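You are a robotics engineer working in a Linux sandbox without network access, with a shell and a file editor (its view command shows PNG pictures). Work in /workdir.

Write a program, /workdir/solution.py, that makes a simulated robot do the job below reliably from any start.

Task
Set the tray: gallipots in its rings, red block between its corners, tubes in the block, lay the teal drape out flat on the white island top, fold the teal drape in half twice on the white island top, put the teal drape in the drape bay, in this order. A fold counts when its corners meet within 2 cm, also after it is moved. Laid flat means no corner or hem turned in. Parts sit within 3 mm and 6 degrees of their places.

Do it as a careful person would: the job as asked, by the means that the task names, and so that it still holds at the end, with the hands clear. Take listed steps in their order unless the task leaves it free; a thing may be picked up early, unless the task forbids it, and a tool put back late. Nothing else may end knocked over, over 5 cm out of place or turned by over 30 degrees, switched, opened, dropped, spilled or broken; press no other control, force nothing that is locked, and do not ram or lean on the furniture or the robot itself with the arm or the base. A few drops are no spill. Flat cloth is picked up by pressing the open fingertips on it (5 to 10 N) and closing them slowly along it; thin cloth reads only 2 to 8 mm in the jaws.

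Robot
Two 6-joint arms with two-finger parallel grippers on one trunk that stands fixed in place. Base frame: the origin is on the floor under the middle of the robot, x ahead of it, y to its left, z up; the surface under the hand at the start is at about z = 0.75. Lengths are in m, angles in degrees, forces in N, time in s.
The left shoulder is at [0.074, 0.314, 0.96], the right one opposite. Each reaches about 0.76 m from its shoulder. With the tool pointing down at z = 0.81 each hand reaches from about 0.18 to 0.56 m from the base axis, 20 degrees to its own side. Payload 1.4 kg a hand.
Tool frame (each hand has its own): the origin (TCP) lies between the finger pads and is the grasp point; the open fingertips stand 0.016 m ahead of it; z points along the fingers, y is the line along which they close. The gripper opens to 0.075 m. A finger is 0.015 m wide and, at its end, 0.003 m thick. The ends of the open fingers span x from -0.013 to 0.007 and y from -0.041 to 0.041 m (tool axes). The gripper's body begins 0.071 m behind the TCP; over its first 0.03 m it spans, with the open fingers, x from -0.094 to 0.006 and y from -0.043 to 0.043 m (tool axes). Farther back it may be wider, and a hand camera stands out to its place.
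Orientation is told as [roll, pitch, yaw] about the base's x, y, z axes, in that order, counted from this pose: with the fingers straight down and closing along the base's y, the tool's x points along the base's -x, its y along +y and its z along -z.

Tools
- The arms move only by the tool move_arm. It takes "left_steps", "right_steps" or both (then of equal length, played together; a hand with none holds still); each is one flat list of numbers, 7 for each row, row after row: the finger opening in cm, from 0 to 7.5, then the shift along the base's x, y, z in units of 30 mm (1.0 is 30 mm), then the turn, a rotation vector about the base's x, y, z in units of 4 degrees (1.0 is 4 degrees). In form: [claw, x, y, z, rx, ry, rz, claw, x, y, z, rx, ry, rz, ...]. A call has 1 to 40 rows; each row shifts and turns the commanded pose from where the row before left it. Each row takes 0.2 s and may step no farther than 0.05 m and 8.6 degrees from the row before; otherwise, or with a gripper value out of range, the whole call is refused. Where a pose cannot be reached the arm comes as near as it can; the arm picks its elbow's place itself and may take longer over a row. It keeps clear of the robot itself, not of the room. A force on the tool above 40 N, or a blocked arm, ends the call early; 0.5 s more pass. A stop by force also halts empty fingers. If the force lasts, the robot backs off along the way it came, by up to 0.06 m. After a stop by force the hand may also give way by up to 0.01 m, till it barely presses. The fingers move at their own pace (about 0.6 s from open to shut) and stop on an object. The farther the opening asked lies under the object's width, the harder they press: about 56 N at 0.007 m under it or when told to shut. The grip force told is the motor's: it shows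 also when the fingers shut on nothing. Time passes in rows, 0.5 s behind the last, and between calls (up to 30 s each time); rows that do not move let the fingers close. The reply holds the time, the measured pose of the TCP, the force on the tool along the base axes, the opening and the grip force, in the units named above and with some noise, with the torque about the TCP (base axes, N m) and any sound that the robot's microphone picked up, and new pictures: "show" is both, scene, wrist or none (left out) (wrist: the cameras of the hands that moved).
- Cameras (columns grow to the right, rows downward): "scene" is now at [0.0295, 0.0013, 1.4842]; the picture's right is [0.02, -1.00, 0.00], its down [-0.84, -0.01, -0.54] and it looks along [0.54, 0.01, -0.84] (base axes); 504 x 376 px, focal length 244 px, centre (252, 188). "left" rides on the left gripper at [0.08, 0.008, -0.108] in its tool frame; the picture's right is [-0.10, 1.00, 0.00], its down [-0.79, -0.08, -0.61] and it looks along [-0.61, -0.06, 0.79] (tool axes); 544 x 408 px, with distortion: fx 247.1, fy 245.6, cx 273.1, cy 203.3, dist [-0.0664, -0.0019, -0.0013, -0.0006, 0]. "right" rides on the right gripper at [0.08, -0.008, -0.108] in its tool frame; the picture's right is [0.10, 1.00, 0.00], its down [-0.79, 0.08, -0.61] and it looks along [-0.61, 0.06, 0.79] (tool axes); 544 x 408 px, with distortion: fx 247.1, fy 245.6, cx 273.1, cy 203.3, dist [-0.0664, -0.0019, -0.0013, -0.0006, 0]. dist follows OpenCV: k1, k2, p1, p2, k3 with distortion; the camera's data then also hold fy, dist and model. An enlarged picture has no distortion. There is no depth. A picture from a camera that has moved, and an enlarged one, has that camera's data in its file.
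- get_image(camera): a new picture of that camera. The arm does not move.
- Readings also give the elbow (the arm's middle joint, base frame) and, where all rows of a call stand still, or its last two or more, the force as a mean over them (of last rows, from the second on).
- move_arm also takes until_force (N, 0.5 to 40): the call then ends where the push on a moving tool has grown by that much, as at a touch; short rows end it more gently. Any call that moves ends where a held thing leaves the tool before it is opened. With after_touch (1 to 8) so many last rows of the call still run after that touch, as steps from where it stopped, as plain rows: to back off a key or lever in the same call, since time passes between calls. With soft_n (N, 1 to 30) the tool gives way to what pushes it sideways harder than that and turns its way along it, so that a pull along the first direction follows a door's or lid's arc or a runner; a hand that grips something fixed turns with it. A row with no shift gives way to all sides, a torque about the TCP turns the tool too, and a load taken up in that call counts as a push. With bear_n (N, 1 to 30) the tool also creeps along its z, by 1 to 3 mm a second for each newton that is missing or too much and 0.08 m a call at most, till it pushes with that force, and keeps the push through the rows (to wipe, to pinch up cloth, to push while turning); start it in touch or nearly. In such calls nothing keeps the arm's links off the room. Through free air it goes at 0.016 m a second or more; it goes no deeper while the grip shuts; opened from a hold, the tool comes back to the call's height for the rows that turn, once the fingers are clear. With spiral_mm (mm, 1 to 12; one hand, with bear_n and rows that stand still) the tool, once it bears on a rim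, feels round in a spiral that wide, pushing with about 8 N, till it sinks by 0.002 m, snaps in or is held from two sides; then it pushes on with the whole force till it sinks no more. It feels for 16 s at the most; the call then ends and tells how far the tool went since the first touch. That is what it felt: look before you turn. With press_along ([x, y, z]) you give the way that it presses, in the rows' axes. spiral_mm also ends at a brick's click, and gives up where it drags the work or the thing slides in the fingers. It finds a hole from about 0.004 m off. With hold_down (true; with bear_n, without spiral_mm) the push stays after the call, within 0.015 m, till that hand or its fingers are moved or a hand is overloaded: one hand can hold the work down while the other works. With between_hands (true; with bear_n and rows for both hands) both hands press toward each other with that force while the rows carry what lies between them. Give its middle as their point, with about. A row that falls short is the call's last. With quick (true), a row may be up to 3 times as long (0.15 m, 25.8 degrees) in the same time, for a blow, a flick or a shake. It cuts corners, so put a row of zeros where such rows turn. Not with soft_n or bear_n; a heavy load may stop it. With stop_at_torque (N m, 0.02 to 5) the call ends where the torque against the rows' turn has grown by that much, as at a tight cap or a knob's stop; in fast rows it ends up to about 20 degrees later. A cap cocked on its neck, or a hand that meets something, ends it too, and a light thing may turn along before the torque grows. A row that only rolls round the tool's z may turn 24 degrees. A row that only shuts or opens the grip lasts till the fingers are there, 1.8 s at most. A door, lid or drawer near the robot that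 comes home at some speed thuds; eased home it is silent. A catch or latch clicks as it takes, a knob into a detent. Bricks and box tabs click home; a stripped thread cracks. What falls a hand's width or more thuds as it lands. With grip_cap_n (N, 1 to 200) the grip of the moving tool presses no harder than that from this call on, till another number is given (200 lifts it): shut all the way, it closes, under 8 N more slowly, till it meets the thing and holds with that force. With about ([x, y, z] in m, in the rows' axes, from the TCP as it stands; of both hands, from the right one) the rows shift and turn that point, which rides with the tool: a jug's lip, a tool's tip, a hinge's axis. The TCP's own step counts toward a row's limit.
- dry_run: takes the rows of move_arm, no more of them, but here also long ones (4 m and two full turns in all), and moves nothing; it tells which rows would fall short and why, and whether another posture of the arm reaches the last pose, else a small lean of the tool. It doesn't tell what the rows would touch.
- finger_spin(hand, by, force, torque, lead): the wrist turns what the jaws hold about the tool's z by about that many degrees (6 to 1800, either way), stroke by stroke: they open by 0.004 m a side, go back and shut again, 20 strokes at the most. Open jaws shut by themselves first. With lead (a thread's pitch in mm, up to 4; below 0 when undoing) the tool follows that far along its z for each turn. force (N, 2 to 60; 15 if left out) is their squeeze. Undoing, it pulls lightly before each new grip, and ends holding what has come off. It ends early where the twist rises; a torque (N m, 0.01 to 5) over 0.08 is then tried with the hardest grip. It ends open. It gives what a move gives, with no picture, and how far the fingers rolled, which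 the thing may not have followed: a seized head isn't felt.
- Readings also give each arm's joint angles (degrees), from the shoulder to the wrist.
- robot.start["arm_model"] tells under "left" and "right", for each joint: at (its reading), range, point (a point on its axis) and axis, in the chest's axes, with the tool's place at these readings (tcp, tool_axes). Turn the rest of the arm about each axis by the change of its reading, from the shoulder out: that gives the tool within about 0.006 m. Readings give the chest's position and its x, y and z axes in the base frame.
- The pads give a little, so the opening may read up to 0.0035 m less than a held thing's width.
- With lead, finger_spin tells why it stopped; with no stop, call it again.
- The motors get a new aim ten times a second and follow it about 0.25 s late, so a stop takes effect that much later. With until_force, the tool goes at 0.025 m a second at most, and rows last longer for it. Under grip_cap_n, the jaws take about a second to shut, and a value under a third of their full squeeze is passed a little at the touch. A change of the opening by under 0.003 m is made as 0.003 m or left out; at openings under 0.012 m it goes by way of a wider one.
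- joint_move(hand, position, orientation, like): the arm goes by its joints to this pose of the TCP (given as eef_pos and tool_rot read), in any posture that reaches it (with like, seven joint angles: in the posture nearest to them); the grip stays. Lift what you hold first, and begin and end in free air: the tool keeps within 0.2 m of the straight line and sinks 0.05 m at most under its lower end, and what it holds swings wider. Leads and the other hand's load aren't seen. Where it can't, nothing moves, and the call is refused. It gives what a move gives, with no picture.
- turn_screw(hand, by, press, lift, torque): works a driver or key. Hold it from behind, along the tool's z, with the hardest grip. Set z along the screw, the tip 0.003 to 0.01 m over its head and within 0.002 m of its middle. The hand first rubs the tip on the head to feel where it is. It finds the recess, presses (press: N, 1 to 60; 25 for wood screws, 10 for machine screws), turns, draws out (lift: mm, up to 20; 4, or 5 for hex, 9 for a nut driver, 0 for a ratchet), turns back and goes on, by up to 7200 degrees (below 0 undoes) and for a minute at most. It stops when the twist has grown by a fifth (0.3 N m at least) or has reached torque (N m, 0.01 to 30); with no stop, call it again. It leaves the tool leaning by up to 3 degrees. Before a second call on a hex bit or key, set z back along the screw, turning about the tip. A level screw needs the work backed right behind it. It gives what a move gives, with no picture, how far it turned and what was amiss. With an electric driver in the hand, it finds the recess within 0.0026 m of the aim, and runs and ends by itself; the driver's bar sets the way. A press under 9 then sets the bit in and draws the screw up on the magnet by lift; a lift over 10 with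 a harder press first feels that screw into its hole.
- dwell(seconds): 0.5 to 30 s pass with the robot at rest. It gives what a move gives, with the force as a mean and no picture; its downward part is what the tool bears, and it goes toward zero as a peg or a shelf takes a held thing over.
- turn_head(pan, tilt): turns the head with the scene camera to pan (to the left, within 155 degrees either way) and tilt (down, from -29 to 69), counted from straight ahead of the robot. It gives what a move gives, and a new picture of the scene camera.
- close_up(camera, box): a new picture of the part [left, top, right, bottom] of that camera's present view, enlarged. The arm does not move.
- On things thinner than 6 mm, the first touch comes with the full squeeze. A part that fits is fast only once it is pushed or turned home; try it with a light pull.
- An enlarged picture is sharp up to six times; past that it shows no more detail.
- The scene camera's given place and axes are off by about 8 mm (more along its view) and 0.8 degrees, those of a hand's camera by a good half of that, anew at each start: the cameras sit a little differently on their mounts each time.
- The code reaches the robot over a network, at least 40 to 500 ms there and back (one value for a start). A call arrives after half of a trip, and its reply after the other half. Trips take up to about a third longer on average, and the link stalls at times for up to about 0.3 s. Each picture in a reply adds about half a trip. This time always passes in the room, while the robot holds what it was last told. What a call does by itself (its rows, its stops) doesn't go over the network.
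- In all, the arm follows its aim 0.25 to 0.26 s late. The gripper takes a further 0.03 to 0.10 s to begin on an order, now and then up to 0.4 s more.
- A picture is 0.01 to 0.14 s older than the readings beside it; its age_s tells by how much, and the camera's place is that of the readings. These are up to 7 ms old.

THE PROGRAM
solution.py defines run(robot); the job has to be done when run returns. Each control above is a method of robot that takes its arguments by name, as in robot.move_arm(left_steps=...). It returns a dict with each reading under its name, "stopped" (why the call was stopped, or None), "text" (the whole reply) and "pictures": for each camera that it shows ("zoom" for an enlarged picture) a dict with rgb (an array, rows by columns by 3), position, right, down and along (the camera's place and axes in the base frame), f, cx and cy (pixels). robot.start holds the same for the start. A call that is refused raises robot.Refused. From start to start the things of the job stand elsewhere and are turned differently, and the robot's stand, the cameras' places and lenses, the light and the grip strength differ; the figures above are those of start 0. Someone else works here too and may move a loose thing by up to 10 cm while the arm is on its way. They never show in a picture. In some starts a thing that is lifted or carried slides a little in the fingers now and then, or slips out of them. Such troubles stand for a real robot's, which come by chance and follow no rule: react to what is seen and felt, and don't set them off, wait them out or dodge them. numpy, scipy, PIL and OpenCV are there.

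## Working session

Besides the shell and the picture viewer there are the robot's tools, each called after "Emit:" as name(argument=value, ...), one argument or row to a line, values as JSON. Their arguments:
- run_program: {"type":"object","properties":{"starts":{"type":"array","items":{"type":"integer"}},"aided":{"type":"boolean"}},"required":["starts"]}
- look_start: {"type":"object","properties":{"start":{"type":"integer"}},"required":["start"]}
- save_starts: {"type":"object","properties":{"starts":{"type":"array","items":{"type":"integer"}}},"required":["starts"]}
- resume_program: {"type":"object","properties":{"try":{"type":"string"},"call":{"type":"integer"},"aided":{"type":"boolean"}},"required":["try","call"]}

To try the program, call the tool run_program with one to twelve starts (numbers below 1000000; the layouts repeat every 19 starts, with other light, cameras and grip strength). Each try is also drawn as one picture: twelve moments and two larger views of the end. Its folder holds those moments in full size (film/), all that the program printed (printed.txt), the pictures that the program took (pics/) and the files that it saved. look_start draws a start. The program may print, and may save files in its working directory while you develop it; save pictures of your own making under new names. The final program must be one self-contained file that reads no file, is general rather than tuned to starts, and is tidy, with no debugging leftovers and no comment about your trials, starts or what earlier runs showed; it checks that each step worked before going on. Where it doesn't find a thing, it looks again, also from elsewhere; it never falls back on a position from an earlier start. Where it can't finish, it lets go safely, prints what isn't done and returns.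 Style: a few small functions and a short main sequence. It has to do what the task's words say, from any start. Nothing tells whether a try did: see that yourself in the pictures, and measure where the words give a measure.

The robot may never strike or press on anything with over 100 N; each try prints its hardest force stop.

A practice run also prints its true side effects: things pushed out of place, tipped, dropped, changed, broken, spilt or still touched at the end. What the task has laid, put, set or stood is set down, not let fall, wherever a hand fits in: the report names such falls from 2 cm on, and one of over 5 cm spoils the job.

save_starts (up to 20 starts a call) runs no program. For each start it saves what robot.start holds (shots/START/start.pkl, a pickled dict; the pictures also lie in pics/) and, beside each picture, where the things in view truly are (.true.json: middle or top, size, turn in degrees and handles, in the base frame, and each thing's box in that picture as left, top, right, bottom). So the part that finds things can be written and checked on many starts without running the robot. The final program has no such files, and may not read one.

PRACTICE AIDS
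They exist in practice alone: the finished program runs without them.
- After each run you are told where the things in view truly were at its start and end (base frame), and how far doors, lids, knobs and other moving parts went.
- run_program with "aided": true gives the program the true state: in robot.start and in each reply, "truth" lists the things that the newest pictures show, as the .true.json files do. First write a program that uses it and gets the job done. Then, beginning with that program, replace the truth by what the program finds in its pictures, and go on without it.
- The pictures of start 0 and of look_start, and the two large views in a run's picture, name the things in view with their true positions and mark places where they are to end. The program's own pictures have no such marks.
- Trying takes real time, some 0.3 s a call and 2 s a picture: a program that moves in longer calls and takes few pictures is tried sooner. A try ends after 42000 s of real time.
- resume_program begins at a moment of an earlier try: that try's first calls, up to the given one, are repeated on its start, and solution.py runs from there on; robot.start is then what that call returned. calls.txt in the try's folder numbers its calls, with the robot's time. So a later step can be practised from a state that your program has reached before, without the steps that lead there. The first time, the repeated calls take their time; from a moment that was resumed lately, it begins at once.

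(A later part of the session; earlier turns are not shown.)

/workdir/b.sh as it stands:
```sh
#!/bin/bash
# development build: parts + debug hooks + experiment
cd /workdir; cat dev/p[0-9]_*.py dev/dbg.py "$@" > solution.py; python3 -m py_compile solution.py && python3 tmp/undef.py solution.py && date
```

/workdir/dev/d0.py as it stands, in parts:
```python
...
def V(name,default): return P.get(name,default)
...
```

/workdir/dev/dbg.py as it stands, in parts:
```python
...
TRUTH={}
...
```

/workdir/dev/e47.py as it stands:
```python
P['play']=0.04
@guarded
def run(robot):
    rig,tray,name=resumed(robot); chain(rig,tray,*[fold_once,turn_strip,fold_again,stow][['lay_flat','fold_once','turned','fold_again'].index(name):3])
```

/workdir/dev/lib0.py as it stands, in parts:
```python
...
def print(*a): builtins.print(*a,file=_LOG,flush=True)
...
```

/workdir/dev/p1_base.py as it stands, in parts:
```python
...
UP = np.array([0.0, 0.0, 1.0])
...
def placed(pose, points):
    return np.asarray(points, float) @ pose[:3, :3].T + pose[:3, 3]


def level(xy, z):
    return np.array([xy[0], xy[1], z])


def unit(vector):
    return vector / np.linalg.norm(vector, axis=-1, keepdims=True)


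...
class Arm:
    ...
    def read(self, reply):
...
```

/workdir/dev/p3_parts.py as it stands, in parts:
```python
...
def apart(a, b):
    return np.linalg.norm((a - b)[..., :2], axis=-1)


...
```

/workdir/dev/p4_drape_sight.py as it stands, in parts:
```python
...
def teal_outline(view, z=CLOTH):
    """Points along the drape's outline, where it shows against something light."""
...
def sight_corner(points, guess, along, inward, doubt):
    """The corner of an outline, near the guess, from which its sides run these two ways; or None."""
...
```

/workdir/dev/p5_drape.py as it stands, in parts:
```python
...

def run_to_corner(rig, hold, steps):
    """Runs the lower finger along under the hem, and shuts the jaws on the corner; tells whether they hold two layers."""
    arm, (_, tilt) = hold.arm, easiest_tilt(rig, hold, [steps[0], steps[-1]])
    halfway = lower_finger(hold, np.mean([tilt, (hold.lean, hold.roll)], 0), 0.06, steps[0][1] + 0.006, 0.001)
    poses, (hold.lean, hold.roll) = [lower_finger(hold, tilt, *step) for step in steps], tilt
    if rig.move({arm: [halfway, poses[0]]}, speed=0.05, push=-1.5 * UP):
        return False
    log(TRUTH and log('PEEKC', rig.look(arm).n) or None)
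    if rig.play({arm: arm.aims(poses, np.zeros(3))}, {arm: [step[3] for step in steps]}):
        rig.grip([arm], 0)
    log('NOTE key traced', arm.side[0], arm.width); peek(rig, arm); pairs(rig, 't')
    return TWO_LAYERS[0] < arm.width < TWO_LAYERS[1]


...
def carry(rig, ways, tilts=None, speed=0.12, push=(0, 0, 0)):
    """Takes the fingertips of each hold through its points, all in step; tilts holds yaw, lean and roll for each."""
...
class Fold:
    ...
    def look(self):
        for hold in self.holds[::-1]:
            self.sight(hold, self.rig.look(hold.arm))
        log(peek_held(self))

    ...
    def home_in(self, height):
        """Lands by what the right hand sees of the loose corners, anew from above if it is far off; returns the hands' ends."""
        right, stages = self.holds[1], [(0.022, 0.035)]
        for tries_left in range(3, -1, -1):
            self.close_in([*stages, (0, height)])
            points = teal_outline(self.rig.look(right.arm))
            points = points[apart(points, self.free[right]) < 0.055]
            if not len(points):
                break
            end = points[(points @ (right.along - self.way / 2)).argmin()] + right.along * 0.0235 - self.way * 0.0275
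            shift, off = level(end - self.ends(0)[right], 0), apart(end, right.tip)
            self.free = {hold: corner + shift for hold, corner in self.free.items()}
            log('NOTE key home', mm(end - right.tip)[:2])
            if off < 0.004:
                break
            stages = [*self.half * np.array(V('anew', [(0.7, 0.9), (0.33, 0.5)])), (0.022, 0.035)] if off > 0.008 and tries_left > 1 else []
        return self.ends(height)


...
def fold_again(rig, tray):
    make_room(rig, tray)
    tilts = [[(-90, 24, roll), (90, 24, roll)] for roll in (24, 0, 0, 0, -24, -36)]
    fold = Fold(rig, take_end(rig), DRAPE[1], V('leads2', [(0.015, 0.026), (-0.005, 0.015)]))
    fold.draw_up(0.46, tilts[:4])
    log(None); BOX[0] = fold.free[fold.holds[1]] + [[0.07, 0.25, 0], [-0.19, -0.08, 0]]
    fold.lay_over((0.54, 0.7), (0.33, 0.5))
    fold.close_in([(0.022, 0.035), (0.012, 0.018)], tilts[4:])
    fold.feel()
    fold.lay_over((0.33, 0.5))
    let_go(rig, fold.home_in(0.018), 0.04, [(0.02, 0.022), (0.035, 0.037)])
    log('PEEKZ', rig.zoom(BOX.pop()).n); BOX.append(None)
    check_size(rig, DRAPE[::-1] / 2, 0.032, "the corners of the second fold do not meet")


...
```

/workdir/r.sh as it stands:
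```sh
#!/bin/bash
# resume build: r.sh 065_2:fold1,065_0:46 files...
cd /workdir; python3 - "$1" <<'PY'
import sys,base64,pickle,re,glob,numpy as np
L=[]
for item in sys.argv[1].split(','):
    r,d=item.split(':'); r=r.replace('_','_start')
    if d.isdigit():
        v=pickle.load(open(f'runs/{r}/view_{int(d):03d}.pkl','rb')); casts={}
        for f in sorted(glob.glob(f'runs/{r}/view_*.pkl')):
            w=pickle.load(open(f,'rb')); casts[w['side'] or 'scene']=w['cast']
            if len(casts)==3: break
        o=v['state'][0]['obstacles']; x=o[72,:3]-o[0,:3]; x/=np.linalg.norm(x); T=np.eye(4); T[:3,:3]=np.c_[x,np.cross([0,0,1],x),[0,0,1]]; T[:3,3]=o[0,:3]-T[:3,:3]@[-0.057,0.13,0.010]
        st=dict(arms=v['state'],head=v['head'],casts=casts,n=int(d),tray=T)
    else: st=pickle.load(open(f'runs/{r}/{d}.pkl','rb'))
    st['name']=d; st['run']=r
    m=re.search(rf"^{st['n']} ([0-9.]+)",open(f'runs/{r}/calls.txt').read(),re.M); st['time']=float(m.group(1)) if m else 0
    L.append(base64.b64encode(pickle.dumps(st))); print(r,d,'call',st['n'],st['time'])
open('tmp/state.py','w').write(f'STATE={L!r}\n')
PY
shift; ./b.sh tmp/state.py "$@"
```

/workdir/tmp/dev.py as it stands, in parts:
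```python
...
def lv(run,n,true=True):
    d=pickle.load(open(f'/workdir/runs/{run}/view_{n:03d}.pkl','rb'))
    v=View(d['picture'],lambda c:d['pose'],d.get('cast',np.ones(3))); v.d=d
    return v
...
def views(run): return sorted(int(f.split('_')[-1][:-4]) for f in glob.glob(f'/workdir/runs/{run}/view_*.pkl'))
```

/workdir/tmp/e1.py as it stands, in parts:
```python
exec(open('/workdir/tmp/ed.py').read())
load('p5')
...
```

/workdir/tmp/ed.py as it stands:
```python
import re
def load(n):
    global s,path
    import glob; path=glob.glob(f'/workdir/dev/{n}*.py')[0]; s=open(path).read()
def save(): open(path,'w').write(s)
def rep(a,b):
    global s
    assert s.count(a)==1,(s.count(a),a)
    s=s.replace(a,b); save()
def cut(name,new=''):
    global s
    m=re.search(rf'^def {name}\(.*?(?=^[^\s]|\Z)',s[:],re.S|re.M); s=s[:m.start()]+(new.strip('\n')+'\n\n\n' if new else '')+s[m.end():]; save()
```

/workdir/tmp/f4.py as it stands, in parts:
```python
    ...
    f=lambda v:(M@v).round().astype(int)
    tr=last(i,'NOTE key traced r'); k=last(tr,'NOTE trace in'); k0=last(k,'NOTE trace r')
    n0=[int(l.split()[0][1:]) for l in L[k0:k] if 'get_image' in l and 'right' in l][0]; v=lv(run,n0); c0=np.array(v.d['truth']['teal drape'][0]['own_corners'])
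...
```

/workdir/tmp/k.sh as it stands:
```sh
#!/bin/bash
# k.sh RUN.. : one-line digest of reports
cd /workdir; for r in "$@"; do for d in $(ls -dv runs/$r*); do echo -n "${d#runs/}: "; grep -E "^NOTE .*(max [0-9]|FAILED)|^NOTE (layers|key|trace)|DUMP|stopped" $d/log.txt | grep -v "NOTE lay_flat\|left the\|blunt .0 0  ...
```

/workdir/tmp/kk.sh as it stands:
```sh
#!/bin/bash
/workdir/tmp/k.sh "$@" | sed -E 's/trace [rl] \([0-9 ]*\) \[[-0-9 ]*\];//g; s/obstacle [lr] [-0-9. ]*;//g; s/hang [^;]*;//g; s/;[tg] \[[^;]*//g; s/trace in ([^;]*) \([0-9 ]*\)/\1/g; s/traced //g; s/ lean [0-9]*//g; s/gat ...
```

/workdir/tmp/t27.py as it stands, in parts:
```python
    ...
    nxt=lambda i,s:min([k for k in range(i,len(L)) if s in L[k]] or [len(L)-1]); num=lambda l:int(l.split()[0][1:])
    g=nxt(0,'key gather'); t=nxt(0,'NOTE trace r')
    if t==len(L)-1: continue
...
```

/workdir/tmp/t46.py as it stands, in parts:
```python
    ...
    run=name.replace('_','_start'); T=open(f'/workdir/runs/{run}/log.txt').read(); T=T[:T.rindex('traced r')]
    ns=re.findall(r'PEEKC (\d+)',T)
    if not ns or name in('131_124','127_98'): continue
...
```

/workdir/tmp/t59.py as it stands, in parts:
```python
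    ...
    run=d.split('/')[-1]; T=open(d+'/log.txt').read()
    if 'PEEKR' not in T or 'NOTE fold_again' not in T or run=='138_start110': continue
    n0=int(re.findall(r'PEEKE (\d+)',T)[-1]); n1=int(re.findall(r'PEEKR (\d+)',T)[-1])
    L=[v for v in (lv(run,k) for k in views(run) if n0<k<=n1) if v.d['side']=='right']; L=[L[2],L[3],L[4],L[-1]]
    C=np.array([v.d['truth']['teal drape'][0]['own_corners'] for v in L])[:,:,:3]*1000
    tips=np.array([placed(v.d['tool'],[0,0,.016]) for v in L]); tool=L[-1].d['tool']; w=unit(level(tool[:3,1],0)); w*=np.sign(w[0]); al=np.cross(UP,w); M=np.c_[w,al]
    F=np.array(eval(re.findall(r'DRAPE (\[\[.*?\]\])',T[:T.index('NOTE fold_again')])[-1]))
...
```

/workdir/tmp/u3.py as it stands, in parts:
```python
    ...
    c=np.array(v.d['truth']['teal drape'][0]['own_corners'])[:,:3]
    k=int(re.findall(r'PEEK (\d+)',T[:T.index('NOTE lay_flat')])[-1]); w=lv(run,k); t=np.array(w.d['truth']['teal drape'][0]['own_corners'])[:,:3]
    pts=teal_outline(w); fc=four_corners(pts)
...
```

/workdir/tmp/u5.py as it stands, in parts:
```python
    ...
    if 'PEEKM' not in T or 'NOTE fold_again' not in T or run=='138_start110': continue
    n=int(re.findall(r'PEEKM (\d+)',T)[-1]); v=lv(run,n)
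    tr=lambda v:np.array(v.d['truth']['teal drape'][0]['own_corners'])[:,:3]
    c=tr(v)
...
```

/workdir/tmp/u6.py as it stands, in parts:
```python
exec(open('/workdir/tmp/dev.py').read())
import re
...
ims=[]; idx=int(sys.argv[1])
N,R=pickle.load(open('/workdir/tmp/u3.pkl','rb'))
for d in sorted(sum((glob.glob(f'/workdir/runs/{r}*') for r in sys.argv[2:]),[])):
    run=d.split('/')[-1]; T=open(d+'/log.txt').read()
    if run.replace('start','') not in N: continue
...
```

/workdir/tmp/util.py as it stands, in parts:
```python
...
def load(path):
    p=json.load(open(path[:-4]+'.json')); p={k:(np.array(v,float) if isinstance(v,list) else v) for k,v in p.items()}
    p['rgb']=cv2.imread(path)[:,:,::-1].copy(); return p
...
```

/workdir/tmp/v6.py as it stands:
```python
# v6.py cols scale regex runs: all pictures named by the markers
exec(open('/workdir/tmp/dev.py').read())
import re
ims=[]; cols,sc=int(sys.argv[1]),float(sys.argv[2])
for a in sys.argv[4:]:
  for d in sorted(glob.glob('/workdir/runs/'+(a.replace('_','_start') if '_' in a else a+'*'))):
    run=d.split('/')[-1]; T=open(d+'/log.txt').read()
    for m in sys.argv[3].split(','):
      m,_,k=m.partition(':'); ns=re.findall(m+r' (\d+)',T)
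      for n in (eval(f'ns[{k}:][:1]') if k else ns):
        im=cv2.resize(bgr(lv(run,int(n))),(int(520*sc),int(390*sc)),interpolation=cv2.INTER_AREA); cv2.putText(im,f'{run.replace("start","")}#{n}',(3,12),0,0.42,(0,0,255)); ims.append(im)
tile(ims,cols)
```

View /workdir/tmp/m.png

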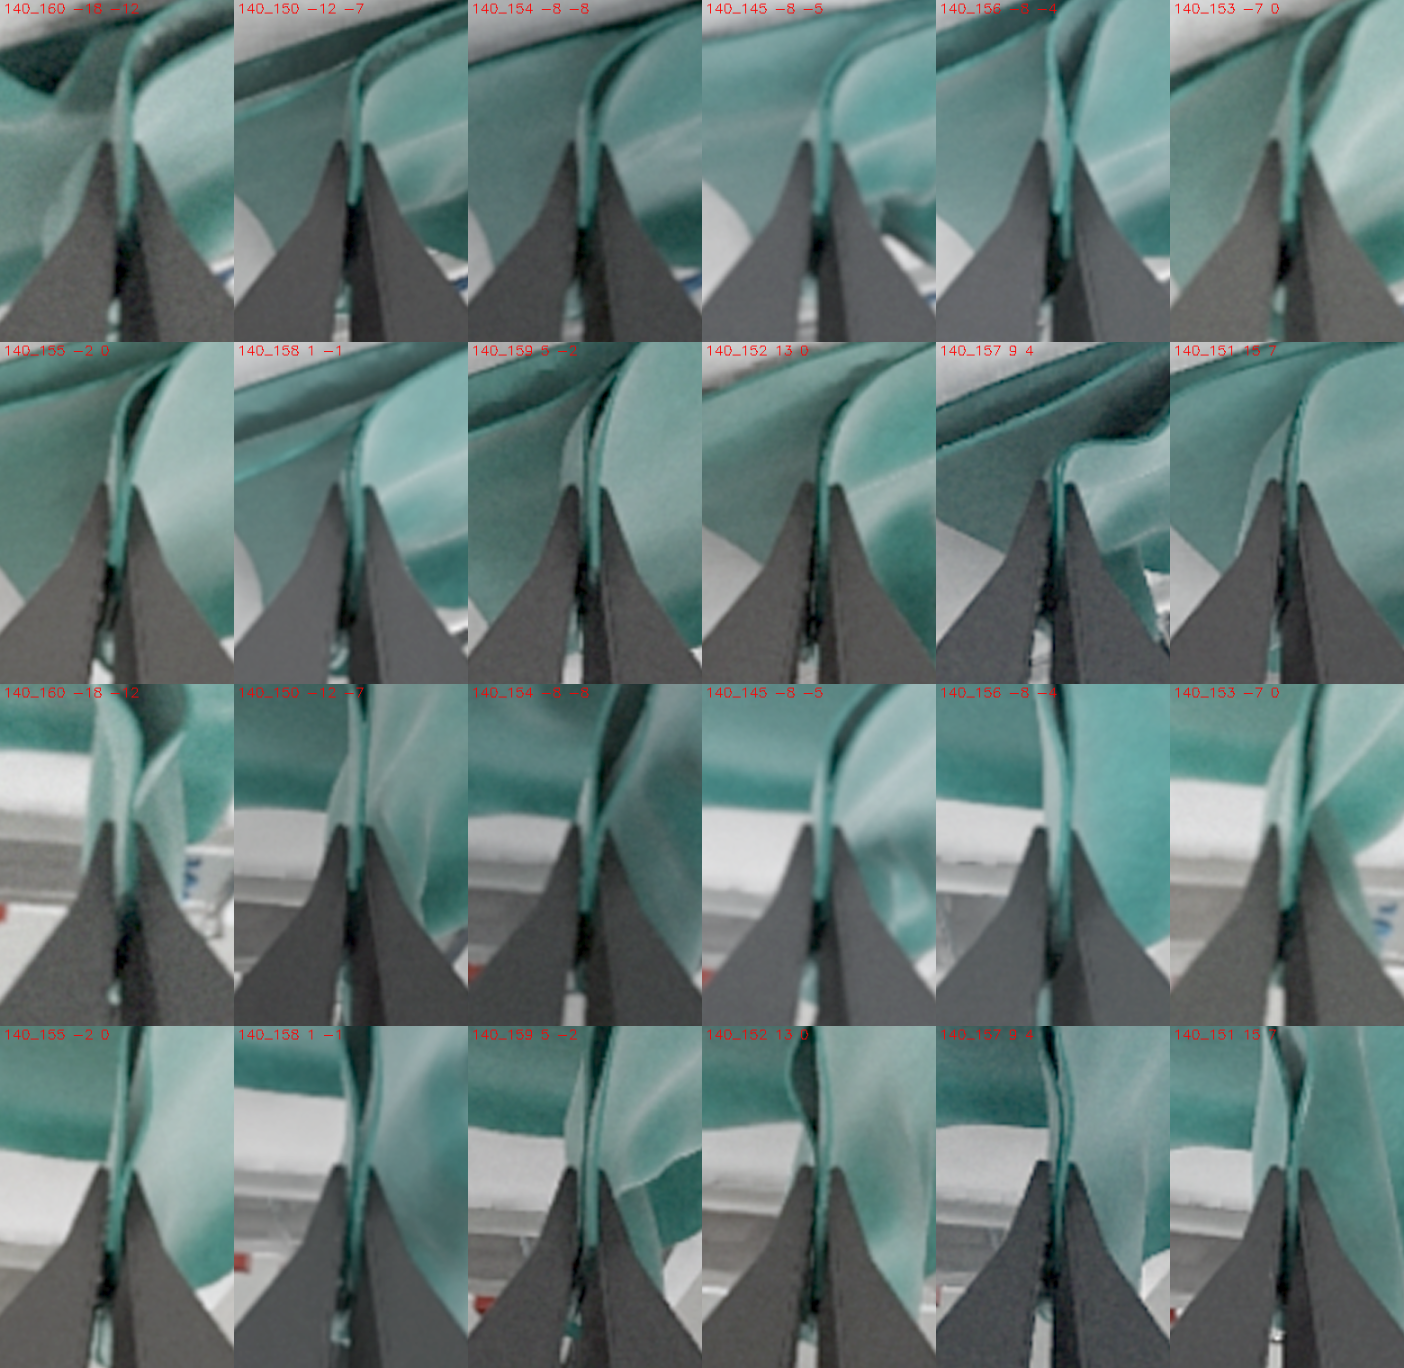

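```bash
cd /workdir && cat > tmp/u7.py <<'E'
exec(open('/workdir/tmp/dev.py').read())
import re,warnings; warnings.simplefilter('ignore')
def log(*a): pass
N,R=pickle.load(open('/workdir/tmp/u3.pkl','rb')); np.set_printoptions(precision=0); O=[]; X=[]
tr=lambda v:np.array(v.d['truth']['teal drape'][0]['own_corners'])[:,:3]
for d in sorted(sum((glob.glob(f'/workdir/runs/{r}*') for r in sys.argv[1:]),[])):
    run=d.split('/')[-1]; T=open(d+'/log.txt').read()
    if run.replace('start','') not in N: continue
    r=R[N.index(run.replace('start',''))]; res=r[:2]-r[-1]+26
    if np.isnan(res).any(): continue
    i=T.rindex('NOTE key traced r'); j=T[:i].rindex('NOTE trace r'); tilt=re.findall(r'-?\d+',re.sub(r'np.int64','',T[j:j+80]))[:2]
    n0=int(re.findall(r'PEEK (\d+)',T[:j])[-1]); nc=int(re.findall(r'PEEKC (\d+)',T[:i])[-1]); ns=[k for k in views(run) if k>n0]
    s=lv(run,ns[0]); c=lv(run,nc); g=lv(run,[k for k in ns if k>nc][1]); m=lv(run,int(re.findall(r'PEEKM (\d+)',T)[-1]))
    tool=g.d['arms'][1]; way=unit(level(tool[:3,1],0)); way*=np.sign(way[0]); al=np.cross(UP,way); M=np.c_[way,al]*1000
    p=teal_outline(lv(run,n0)); hc=p[(p@(al+way)).argmin()]; wc=sight_corner(teal_outline(s),hc,al,way,.05); wc=hc if wc is None else wc
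    tip=placed(tool,[0,0,.016]); tipm=placed(m.d['arms'][1],[0,0,.016])
    t0=tr(s)[1:3]; outer=t0[(t0@al).argmin()]
    x=np.r_[int(tilt[0]),(wc-hc)@M,(t0[0]-t0[1])@M,((tr(c)[1:3]-t0)@M)[:,1],((tr(g)[1:3]-tr(c)[1:3])@M)[:,1],(tip-wc)@M,((tr(m)[1:3]-tipm-tr(g)[1:3]+tip)@M)[:,1],((tr(g)[1:3]-t0)@M)[:,0].mean()]
    X.append(np.r_[res,x])
    O.append((res.mean(),f"{run.replace('start',''):8} {res} lean {x[0]:.0f} w-h {x[1:3]} b {x[3:5]} run {x[5:7]} shut {x[7:9]} tip {x[9:11]} later {x[11:13]} push {x[13]:.0f}"))
for o in sorted(O): print(o[1])
X=np.array(X); np.set_printoptions(precision=1); print(X.mean(0),X.std(0),np.corrcoef(X.T)[:2],sep='\n')
E
python3 tmp/u7.py 127 131 138 140
```

```text
140_160  [-18. -13.] lean 12 w-h [-6. -9.] b [ 8. -4.] run [-6. -3.] shut [-1.  1.] tip [35. 17.] later [-4. -1.] push 6
138_149  [-14.  -8.] lean 18 w-h [-20. -12.] b [12. -3.] run [-7. -4.] shut [1. 2.] tip [34. 18.] later [-0.  4.] push 7
140_150  [-13.  -7.] lean 36 w-h [ -2. -12.] b [ 6. -6.] run [-6. -5.] shut [1. 1.] tip [33. 18.] later [-4. -3.] push 7
131_124  [-12.  -8.] lean 24 w-h [ -8. -12.] b [5. 1.] run [-6. -4.] shut [2. 1.] tip [33. 20.] later [-8. -7.] push 8
140_154  [-8. -9.] lean 24 w-h [ -6. -11.] b [4. 1.] run [-5. -4.] shut [2. 2.] tip [34. 20.] later [-7. -4.] push 6
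140_145  [-8. -6.] lean 36 w-h [ -3. -10.] b [5. 0.] run [ 0. -3.] shut [-4.  1.] tip [32. 18.] later [-9. -9.] push 5
140_156  [-8. -5.] lean 24 w-h [-7. -8.] b [ 8. -6.] run [-7. -5.] shut [0. 0.] tip [33. 20.] later [-1. -4.] push 6
127_118  [-8. -4.] lean 24 w-h [-10.  -6.] b [6. 0.] run [-4. -3.] shut [2. 2.] tip [34. 21.] later [-2.  2.] push 9
131_122  [-4. -7.] lean 30 w-h [-11. -11.] b [6. 3.] run [-2. -3.] shut [-3.  1.] tip [29. 17.] later [-3. -3.] push 5
131_110  [-6. -4.] lean 36 w-h [ -5. -11.] b [4. 0.] run [-3. -5.] shut [1. 2.] tip [34. 21.] later [-6. -0.] push 6
138_116  [-9. -2.] lean 24 w-h [-6. -9.] b [10. -7.] run [-6. -5.] shut [1. 1.] tip [32. 21.] later [0. 0.] push 5
131_120  [-5. -5.] lean 24 w-h [ -7. -10.] b [1. 5.] run [-5. -4.] shut [-1. -0.] tip [30. 23.] later [-6. -2.] push 3
131_116  [-4. -5.] lean 24 w-h [ -7. -10.] b [3. 2.] run [-5. -4.] shut [3. 2.] tip [31. 19.] later [-6. -5.] push 5
138_119  [-3. -4.] lean 24 w-h [-10.  -7.] b [10.  5.] run [-5. -3.] shut [1. 2.] tip [31. 21.] later [-0. -1.] push 3
140_153  [-7.  0.] lean 12 w-h [-12. -11.] b [ 5. -1.] run [-5. -3.] shut [2. 1.] tip [34. 21.] later [-3.  4.] push 7
138_144  [-11.   4.] lean 24 w-h [-20.   6.] b [ 10. -12.] run [-6. -4.] shut [1. 2.] tip [31. 21.] later [-2. -3.] push 4
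138_122  [-6. -1.] lean 24 w-h [-10. -11.] b [ 5. -4.] run [-6. -3.] shut [1. 0.] tip [30. 21.] later [-1.  1.] push 6
138_148  [-0. -4.] lean 36 w-h [ -7. -12.] b [7. 5.] run [-6. -3.] shut [2. 2.] tip [32. 19.] later [-1. -0.] push 6
138_124  [-5.  2.] lean 30 w-h [ -9. -15.] b [ 11. -11.] run [-4. -5.] shut [1. 1.] tip [32. 16.] later [-4. -6.] push 5
140_155  [-2. -0.] lean 24 w-h [-16.  -7.] b [8. 4.] run [-7. -5.] shut [-1.  1.] tip [34. 17.] later [-3.  1.] push 6
138_98   [-1. -1.] lean 24 w-h [-11.  -5.] b [12. -1.] run [-4. -3.] shut [2. 2.] tip [28. 18.] later [-3. -5.] push 2
127_98   [ 0. -1.] lean 24 w-h [-12.  -8.] b [6. 5.] run [-7.  3.] shut [ -9. -12.] tip [31. 21.] later [6. 4.] push 17
138_143  [ 0. -0.] lean 30 w-h [ -8. -17.] b [ 6. -2.] run [-3. -3.] shut [1. 1.] tip [35. 20.] later [0. 5.] push 7
140_158  [ 2. -2.] lean 24 w-h [ -8. -10.] b [2. 7.] run [-4. -3.] shut [4. 3.] tip [33. 19.] later [-7. -3.] push 6
131_114  [0. 2.] lean 24 w-h [-12. -14.] b [4. 0.] run [-5. -3.] shut [1. 0.] tip [32. 20.] later [0. 1.] push 7
140_159  [ 5. -2.] lean 24 w-h [ -8. -10.] b [6. 9.] run [-5. -6.] shut [3. 1.] tip [30. 21.] later [1. 2.] push 5
138_120  [-1.  5.] lean 24 w-h [ -8. -10.] b [11.  0.] run [-5. -7.] shut [1. 1.] tip [38. 18.] later [-4.  1.] push 7
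127_100  [3. 1.] lean 24 w-h [ -9. -10.] b [3. 3.] run [-4. -5.] shut [3. 3.] tip [31. 21.] later [-3. -1.] push 6
131_117  [0. 4.] lean 24 w-h [-17.  -8.] b [9. 4.] run [-9. -4.] shut [0. 1.] tip [32. 20.] later [2. 4.] push 4
131_125  [ 6. -0.] lean 24 w-h [-10.  -8.] b [ 3. 12.] run [-6. -3.] shut [4. 4.] tip [30. 21.] later [-2. -2.] push 5
131_121  [4. 2.] lean 30 w-h [-10. -13.] b [6. 9.] run [-5. -3.] shut [3. 1.] tip [28. 20.] later [-0.  1.] push 6
131_123  [5. 1.] lean 24 w-h [-9. -6.] b [3. 6.] run [-4. -4.] shut [4. 4.] tip [28. 23.] later [-2. -1.] push 4
127_104  [6. 1.] lean 24 w-h [-8. -8.] b [3. 9.] run [-4. -5.] shut [-4.  0.] tip [33. 20.] later [-1.  0.] push 5
131_119  [4. 3.] lean 24 w-h [ -8. -11.] b [7. 2.] run [-5. -3.] shut [-0.  1.] tip [32. 21.] later [-1. -1.] push 6
127_111  [4. 6.] lean 24 w-h [-17. -13.] b [3. 5.] run [-6. -5.] shut [3. 2.] tip [32. 20.] later [-4.  1.] push 8
127_114  [4. 6.] lean 30 w-h [-13. -13.] b [ 6. -2.] run [-5. -6.] shut [2. 3.] tip [35. 20.] later [2. 4.] push 7
140_152  [13. -1.] lean 24 w-h [-14. -12.] b [ 1. 12.] run [-9. -6.] shut [10.  5.] tip [33. 18.] later [-6. -4.] push 7
140_157  [9. 4.] lean 24 w-h [-12.  -8.] b [4. 6.] run [-4. -2.] shut [5. 4.] tip [32. 20.] later [-4. -4.] push 4
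131_82   [14. -0.] lean 24 w-h [ -5. -10.] b [ 2. 12.] run [-2. -4.] shut [8. 5.] tip [30. 20.] later [-7. -6.] push 3
127_117  [13.  3.] lean 24 w-h [-17. -11.] b [5. 6.] run [ 2. -5.] shut [2. 2.] tip [28. 20.] later [-1.  1.] push 5
127_110  [13.  3.] lean 30 w-h [-7. -9.] b [4. 7.] run [3. 2.] shut [4. 3.] tip [30. 21.] later [-5. -5.] push 3
140_151  [15.  8.] lean 24 w-h [ -9. -10.] b [7. 8.] run [-5. -3.] shut [9. 7.] tip [32. 19.] later [-5. -3.] push 5
127_116  [20. 10.] lean 24 w-h [ -8. -10.] b [ 3. 14.] run [-0. -3.] shut [1. 2.] tip [29. 17.] later [-2. -2.] push 3
127_119  [31. 14.] lean 24 w-h [-8. -9.] b [2. 6.] run [15.  5.] shut [8. 6.] tip [30. 18.] later [-8. -5.] push 7
[ 0.4 -0.4 25.2 -9.8 -9.8  5.7  2.6 -4.  -3.4  1.7  1.7 31.8 19.7 -2.8 -1.2  5.8]
[9.6 5.2 4.9 4.  3.5 3.  5.9 3.8 2.2 3.3 2.7 2.2 1.6 3.1 3.4 2.2]
[[ 1.   0.8  0.1 -0.  -0.1 -0.5  0.7  0.6  0.4  0.5  0.4 -0.4 -0.  -0.1 -0.1 -0.1]
 [ 0.8  1.   0.  -0.3  0.1 -0.1  0.3  0.4  0.3  0.3  0.3 -0.2 -0.   0.1  0.1 -0.1]]
```

```bash
cd /workdir; python3 tmp/v6.py 4 0.7 PEEKC:0 140
```

```text
(no output)
```

View /workdir/tmp/m.png

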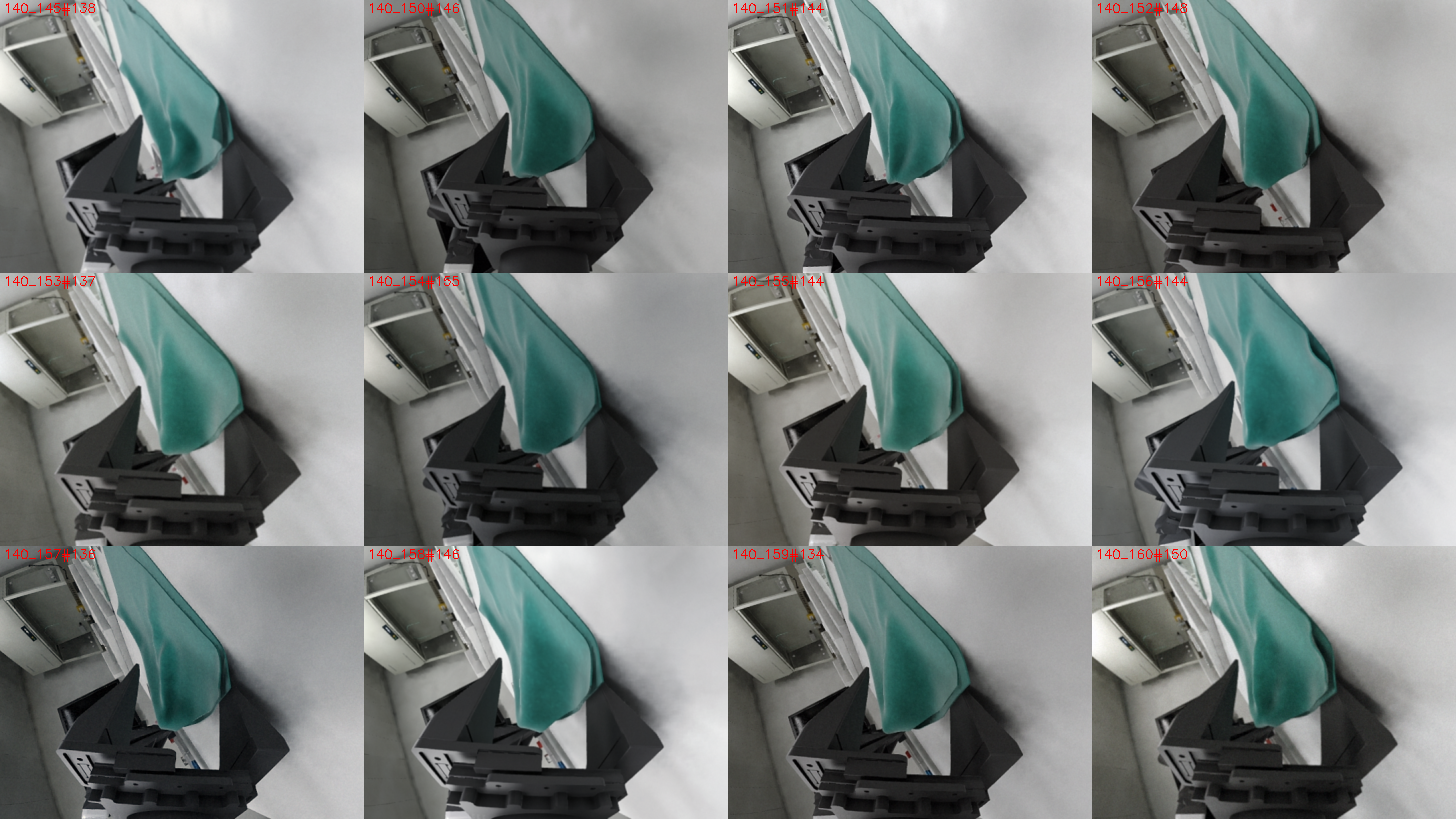

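```bash
cd /workdir && cp dev/p5_drape.py tmp/p5_140.py && cat > tmp/e.py <<'E'
exec(open('tmp/ed.py').read())
load('p5')
rep('''def run_to_corner(rig, hold, steps):
    """Runs the lower finger along under the hem, and shuts the jaws on the corner; tells whether they hold two layers."""
''','''def run_to_corner(rig, hold, holder, steps):
    """Runs the lower finger along under the hem, slackens it and shuts the jaws; tells whether they hold two layers."""
''')
rep('''    log(TRUTH and log('PEEKC', rig.look(arm).n) or None)
''','''    log(TRUTH and log('PEEKC', rig.look(arm).n) or None)
    carry(rig, {holder: [holder.tip + holder.along * V('give', 0.01) - UP * V('sink', 0.008)]}, speed=0.05)
''')
rep("run_to_corner(rig, hold, steps):","run_to_corner(rig, hold, holder, steps):")
rep("right.along * 0.0235 - self.way * 0.0275","right.along * 0.0265 - self.way * 0.0255")
rep("[(0.015, 0.026), (-0.005, 0.015)]","[(0.019, 0.023), (-0.001, 0.012)]")
E
python3 tmp/e.py;  ./r.sh 140_151:turned,140_152:turned,140_160:turned dev/d0.py dev/e47.py
```

```text
140_start151 turned call 104 197.2
140_start152 turned call 110 214.1
140_start160 turned call 112 243.8
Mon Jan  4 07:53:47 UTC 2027
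```

Emit:
resume_program(
  try="140_start151",
  call=104,
  aided=true,
)

```text
start 151: the program ran to its end; ended at 367 s after 121 calls; force stops 0; side effects: none; picture: runs/141_start151/film.png
truly, at the start (base frame, m): steel gallipot middle [0.264, 0.394, 0.765], turned 2.0 degrees; steel gallipot middle [0.339, 0.383, 0.765], turned -96.0 degrees; red tube block middle [0.463, 0.364, 0.764], turned -113.0 degrees; flushing tube middle [0.559, 0.379, 0.794], turned -73.0 degrees; flushing tube middle [0.601, 0.392, 0.794], turned -73.0 degrees; teal drape middle [0.411, -0.253, 0.756], its own corners [[0.267, -0.152, 0.751], [0.363, -0.491, 0.751], [0.529, -0.342, 0.751], [0.439, -0.018, 0.751]], 48% lying open; white island top top [0.475, -0.165, 0.75], turned -90.0 degrees; drape bay top [0.486, 0.18, 0.754], turned -90.0 degrees; transfer tray middle [0.428, 0.18, 0.76], turned -90.0 degrees; island labels drawer middle [0.36, 0.115, 0.617], slid to 0.0 (shut 0.0, open 0.361)
truly, at the end (base frame, m): steel gallipot middle [0.264, 0.394, 0.765], turned 2.0 degrees; steel gallipot middle [0.339, 0.383, 0.765], turned -96.0 degrees; red tube block middle [0.463, 0.364, 0.764], turned -113.0 degrees; flushing tube middle [0.559, 0.379, 0.794], turned -73.0 degrees; flushing tube middle [0.601, 0.392, 0.794], turned -73.0 degrees; teal drape middle [0.404, -0.194, 0.755], its own corners [[0.506, -0.273, 0.753], [0.511, -0.271, 0.754], [0.505, -0.275, 0.757], [0.502, -0.274, 0.751]], 27% lying open; white island top top [0.475, -0.165, 0.75], turned -90.0 degrees; drape bay top [0.486, 0.18, 0.754], turned -90.0 degrees; island denuding drawer middle [0.36, -0.495, 0.617], slid to 0.0 (shut 0.0, open 0.361); yellow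 carry incubator lid middle [0.329, -0.905, 0.913], turned to -0.0 degrees (shut 0.0, open 95.0); yellow carry incubator middle [0.34, -0.905, 0.838], turned 90.0 degrees
truly, parts that move: island labels drawer slides from 0 (shut) to 361 (open) mm: 0 at the start, 0 to 0 on the way, 0 at the end; island denuding drawer slides from 0 (shut) to 361 (open) mm: 0 at the start, 0 to 0 on the way, 0 at the end; yellow carry incubator lid turns from 0 (shut) to 95 (open) degrees: -0 at the start, -0 to -0 on the way, -0 at the end; island tissue drawer slides from 0 (shut) to 361 (open) mm: 0 at the start, 0 to 0 on the way, 0 at the end; island blocks drawer slides from 0 (shut) to 361 (open) mm: 0 at the start, 0 to 0 on the way, 0 at the end; island third cable flap turns from 0 (shut) to 95 (open) degrees: -0 at the start, -0 to -0 on the way, -0 at the end; island fourth cable flap turns from 0 (shut) to 95 (open) degrees: -0 at the start, -0 to -0 on the way, -0 at the end
```

Emit:
resume_program(
  try="140_start152",
  call=110,
  aided=true,
)

```text
start 152: the program ran to its end; ended at 400 s after 132 calls; force stops 0; side effects: none; picture: runs/142_start152/film.png
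truly, at the start (base frame, m): steel gallipot middle [0.287, 0.375, 0.765], turned -32.0 degrees; steel gallipot middle [0.36, 0.375, 0.765], turned -90.0 degrees; red tube block middle [0.425, 0.362, 0.764], turned -100.0 degrees; flushing tube middle [0.519, 0.37, 0.794], turned -107.0 degrees; flushing tube middle [0.561, 0.357, 0.794], turned -107.0 degrees; teal drape middle [0.434, -0.245, 0.756], its own corners [[0.354, -0.088, 0.751], [0.28, -0.433, 0.751], [0.496, -0.38, 0.751], [0.569, -0.05, 0.751]], 48% lying open; white island top top [0.475, -0.165, 0.75], turned -90.0 degrees; drape bay top [0.486, 0.18, 0.754], turned -90.0 degrees; transfer tray middle [0.428, 0.18, 0.76], turned -90.0 degrees; island labels drawer middle [0.36, 0.115, 0.617], slid to 0.0 (shut 0.0, open 0.361); white tube stand middle [0.54, 0.363, 0.763], turned -107.0 degrees
truly, at the end (base frame, m): steel gallipot middle [0.287, 0.375, 0.765], turned -32.0 degrees; steel gallipot middle [0.36, 0.375, 0.765], turned -90.0 degrees; red tube block middle [0.425, 0.362, 0.764], turned -100.0 degrees; flushing tube middle [0.519, 0.37, 0.794], turned -107.0 degrees; flushing tube middle [0.561, 0.357, 0.794], turned -107.0 degrees; teal drape middle [0.372, -0.178, 0.756], its own corners [[0.459, -0.278, 0.753], [0.465, -0.262, 0.754], [0.462, -0.271, 0.755], [0.457, -0.271, 0.751]], 26% lying open; white island top top [0.475, -0.165, 0.75], turned -90.0 degrees; drape bay top [0.486, 0.18, 0.754], turned -90.0 degrees; island denuding drawer middle [0.36, -0.495, 0.617], slid to 0.0 (shut 0.0, open 0.361); yellow carry incubator lid middle [0.329, -0.905, 0.913], turned to -0.0 degrees (shut 0.0, open 95.0); yellow carry incubator middle [0.34, -0.905, 0.838], turned 90.0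 degrees; white tube stand middle [0.54, 0.363, 0.763], turned -107.0 degrees
truly, parts that move: island labels drawer slides from 0 (shut) to 361 (open) mm: 0 at the start, 0 to 0 on the way, 0 at the end; island denuding drawer slides from 0 (shut) to 361 (open) mm: 0 at the start, 0 to 0 on the way, 0 at the end; island tissue drawer slides from 0 (shut) to 361 (open) mm: 0 at the start, 0 to 0 on the way, 0 at the end; island fourth cable flap turns from 0 (shut) to 95 (open) degrees: -0 at the start, -0 to -0 on the way, -0 at the end; island blocks drawer slides from 0 (shut) to 361 (open) mm: 0 at the start, 0 to 0 on the way, 0 at the end; island third cable flap turns from 0 (shut) to 95 (open) degrees: -0 at the start, -0 to -0 on the way, -0 at the end; yellow carry incubator lid turns from 0 (shut) to 95 (open) degrees: -0 at the start, -0 to -0 on the way, -0 at the end
```

Emit:
resume_program(
  try="140_start160",
  call=112,
  aided=true,
)

```text
start 160: the program ran to its end; ended at 429 s after 113 calls; force stops 0; side effects: none; picture: runs/143_start160/film.png
truly, at the start (base frame, m): steel gallipot middle [0.248, 0.361, 0.765], turned -91.0 degrees; steel gallipot middle [0.371, 0.371, 0.765], turned -70.0 degrees; red tube block middle [0.494, 0.393, 0.764], turned -120.0 degrees; flushing tube middle [0.58, 0.377, 0.794], turned -67.0 degrees; flushing tube middle [0.621, 0.395, 0.794], turned -67.0 degrees; teal drape middle [0.418, -0.247, 0.756], its own corners [[0.322, -0.099, 0.751], [0.283, -0.45, 0.751], [0.492, -0.375, 0.751], [0.533, -0.041, 0.751]], 48% lying open; white island top top [0.475, -0.165, 0.75], turned -90.0 degrees; drape bay top [0.486, 0.18, 0.754], turned -90.0 degrees; transfer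 tray middle [0.428, 0.18, 0.76], turned -90.0 degrees; island labels drawer middle [0.36, 0.115, 0.617], slid to 0.0 (shut 0.0, open 0.361); white tube stand middle [0.6, 0.386, 0.763], turned -67.0 degrees
truly, at the end (base frame, m): steel gallipot middle [0.248, 0.361, 0.765], turned -91.0 degrees; steel gallipot middle [0.371, 0.371, 0.765], turned -70.0 degrees; red tube block middle [0.494, 0.393, 0.764], turned -120.0 degrees; flushing tube middle [0.58, 0.377, 0.794], turned -67.0 degrees; flushing tube middle [0.621, 0.395, 0.794], turned -67.0 degrees; teal drape middle [0.391, -0.181, 0.756], its own corners [[0.455, -0.288, 0.752], [0.472, -0.276, 0.752], [0.458, -0.299, 0.752], [0.462, -0.283, 0.751]], 27% lying open; white island top top [0.475, -0.165, 0.75], turned -90.0 degrees; drape bay top [0.486, 0.18, 0.754], turned -90.0 degrees; island denuding drawer middle [0.36, -0.495, 0.617], slid to 0.0 (shut 0.0, open 0.361); yellow carry incubator lid middle [0.329, -0.905, 0.913], turned to -0.0 degrees (shut 0.0, open 95.0); yellow carry incubator middle [0.34, -0.905, 0.838], turned 90.0 degrees
truly, parts that move: island labels drawer slides from 0 (shut) to 361 (open) mm: 0 at the start, 0 to 0 on the way, 0 at the end; island denuding drawer slides from 0 (shut) to 361 (open) mm: 0 at the start, 0 to 0 on the way, 0 at the end; yellow carry incubator lid turns from 0 (shut) to 95 (open) degrees: -0 at the start, -0 to -0 on the way, -0 at the end; island tissue drawer slides from 0 (shut) to 361 (open) mm: 0 at the start, 0 to 0 on the way, 0 at the end; island blocks drawer slides from 0 (shut) to 361 (open) mm: 0 at the start, 0 to 0 on the way, 0 at the end; island fourth cable flap turns from 0 (shut) to 95 (open) degrees: -0 at the start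, -0 to -0 on the way, -0 at the end; island third cable flap turns from 0 (shut) to 95 (open) degrees: -0 at the start, -0 to -0 on the way, -0 at the end
```

```bash
cd /workdir && tmp/kk.sh 141 142 143; python3 - <<'E'
s=open('tmp/u7.py').read()
s=s.replace("""    if run.replace('start','') not in N: continue
    r=R[N.index(run.replace('start',''))]; res=r[:2]-r[-1]+26
    if np.isnan(res).any(): continue
""","""    if 'PEEKR' not in T or 'NOTE fold_again' not in T or run=='138_start110': continue
    r=lv(run,int(re.findall(r'PEEKR (\\d+)',T)[-1])); tool=r.d['arms'][1]; tip=placed(tool,[0,0,.016]); way=unit(level(tool[:3,1],0)); way*=np.sign(way[0]); al=np.cross(UP,way)
    F=np.array(eval(re.findall(r'DRAPE (\\[\\[.*?\\]\\])',T[:T.index('NOTE fold_again')])[-1])); p=teal_outline(r); p=p[apart(p,tip+way*.029-al*.023)<.06]
    res=(F[1:3]-F[3])@al-(tip-p[(p@(al-0.5*way)).argmin()])@al*1000+26
""")
open('tmp/u7.py','w').write(s)
E
python3 tmp/u7.py 141 142 143 140_start15[12] 140_start160 | head -6
```

```text
141_151: G 32 [10. 16.];[168 42 26];hem 6;r 25;[153 50 42];hem 8;l 25;home [18 3];home [10 2];home [7 0];home [7 1];fold_again [4 1 2,9 3 3,3 -1 6] max 9;@225;
142_152: G 28 [13. 11.];[180 51 26];hem -11;r 18;missed;[186 44 26];hem -7;r 24;[158 43 42];hem 21;clearance 0.024;l 24;home [0 7];home [1 3];fold_again [2 -7 2,8 9 3,5 0 4] max 17;@242;
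143_160: G 38 [10. 12.];[173 38 26];hem -5;r 25;[134 42 42];hem 4;l 23;home [9 0];home [5 -3];home [4 -3];home [2 -2];fold_again [-7 -5 1,10 7 1,-4 -16 1] max 26;@225;
140_160  [-18. -13.] lean 12 w-h [-6. -9.] b [ 8. -4.] run [-6. -3.] shut [-1.  1.] tip [35. 17.] later [-4. -1.] push 6
143_160  [  8. -16.] lean 30 w-h [-10.  -7.] b [ 6. 13.] run [ -7. -19.] shut [4. 2.] tip [28. 20.] later [1. 2.] push 4
141_151  [ 4. -0.] lean 24 w-h [ -6. -10.] b [7. 8.] run [-7. -3.] shut [-5. -5.] tip [31. 20.] later [-4. -2.] push 3
140_152  [13. -1.] lean 24 w-h [-14. -12.] b [ 1. 12.] run [-9. -6.] shut [10.  5.] tip [33. 18.] later [-6. -4.] push 7
142_152  [11.  2.] lean 24 w-h [-16. -10.] b [ 3. 11.] run [-3. -2.] shut [9. 6.] tip [30. 17.] later [-6. -6.] push 4
140_151  [15.  8.] lean 24 w-h [ -9. -10.] b [7. 8.] run [-5. -3.] shut [9. 7.] tip [32. 19.] later [-5. -3.] push 5
```

```bash
cd /workdir; grep -n -E "PEEK|NOTE|DRAPE" runs/143_start160/log.txt | cut -c1-170 | head -40; cat tmp/vm.py
```

```text
14:NOTE size [-11. -10.  -1.   5.] 11
22:NOTE key gather l 0.0038 lean 30 [10. 12.]
28:PEEK 137
29:NOTE trace r (30, 54) [400, -293]
34:NOTE trace in [173, 38, 26] (24, 54)
37:PEEKB 143
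38:NOTE key hem -5
41:PEEKS 145
43:PEEKD 146
46:PEEKE 148
49:PEEKC 150
52:NOTE key traced r 0.0025
54:PEEKW 153
56:DRAPE [[739, -327, 754], [401, -290, 775], [402, -317, 766], [751, -323, 751]] {'top_z': 0.815, 'lies_open': 0.48}
57:NOTE t [[-12, -4, 3], [-1, 27, 9]] max 28
60:DRAPE [[735, -327, 752], [428, -297, 808], [423, -316, 788], [747, -323, 751]] {'top_z': 0.818, 'lies_open': 0.46}
61:NOTE release [([420, -130, 765], 'took', [11, 11], 'z', [0.32, -0.41, -0.86], 'y', [0.77, 0.63, -0.02])]
66:DRAPE [[735, -327, 752], [428, -297, 808], [423, -316, 788], [747, -323, 751]] {'top_z': 0.818, 'lies_open': 0.47}
67:NOTE g [[-12, -4, 1], [5, 19, 20]] max 28
71:PEEK 163
72:NOTE trace l (24, 54) [398, -138]
77:NOTE trace in [134, 42, 42] (36, 54)
80:PEEKB 169
81:NOTE key hem 4
84:PEEKS 171
86:PEEKD 172
89:PEEKE 174
92:PEEKC 176
95:NOTE key traced l 0.0023
97:PEEKW 179
99:DRAPE [[735, -327, 753], [431, -292, 800], [426, -312, 781], [747, -323, 751]] {'top_z': 0.81, 'lies_open': 0.47}
100:NOTE t [[-12, -4, 2], [5, 20, 19]] max 28
103:NOTE free right None
105:NOTE free left None
107:PEEKG 184
110:NOTE free right ([-2, 16], [6, 1])
112:NOTE free left None
114:PEEKG 188
117:NOTE free right ([0, 1], [6, 2])
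119:NOTE free left ([-2, 7], [8, 191])
# vm.py cols scale run:n run:n ... (n may be 'z' for all scene zooms after call 24, 'last')
exec(open('/workdir/tmp/dev.py').read())
cols,sc=int(sys.argv[1]),float(sys.argv[2]); ims=[]
for a in sys.argv[3:]:
    run,ns=a.split(':'); run=glob.glob(f'/workdir/runs/{run.replace("_","_start")}')[0].split('/')[-1]
    for n in ns.split(','):
        V=views(run)
        if n=='z': L=[k for k in V if k>24 and lv(run,k).d['side'] is None and lv(run,k).lens[0,0]>300]
        elif n=='w': L=[k for k in V if k>24 and lv(run,k).d['side']]
        elif n[0]=='-': L=[V[int(n)]]
        else: L=[int(n)]
        for k in L:
            im=cv2.resize(bgr(lv(run,k)),None,fx=sc,fy=sc,interpolation=cv2.INTER_AREA); cv2.putText(im,f'{a.split(":")[0]}#{k}',(3,12),0,0.42,(0,0,255)); ims.append(im)
tile(ims,cols)
```

```bash
cd /workdir && grep -E "PEEK[ ECW]" runs/142_start152/log.txt | head -9 | tr '\n' ' '; grep -E "PEEK[ ECW]" runs/141_start151/log.txt | head -4 | tr '\n' ' '; A=$(grep -E "PEEK[ EC]" runs/142_start152/log.txt | head -6 | awk '{print $2}' | tr '\n' ',' | sed 's/,$//'); B=$(grep -E "PEEK[ EC]" runs/141_start151/log.txt | head -3 | awk '{print $2}' | tr '\n' ',' | sed 's/,$//'); python3 tmp/vm.py 3 0.85 143_160:137,148,150 142_152:$A 141_151:$B
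```

```text
PEEK 136 PEEKE 147 PEEKC 149 PEEKW 152 PEEK 158 PEEKE 169 PEEKC 171 PEEKW 174 PEEK 184 PEEK 135 PEEKE 148 PEEKC 150 PEEKW 153 
```

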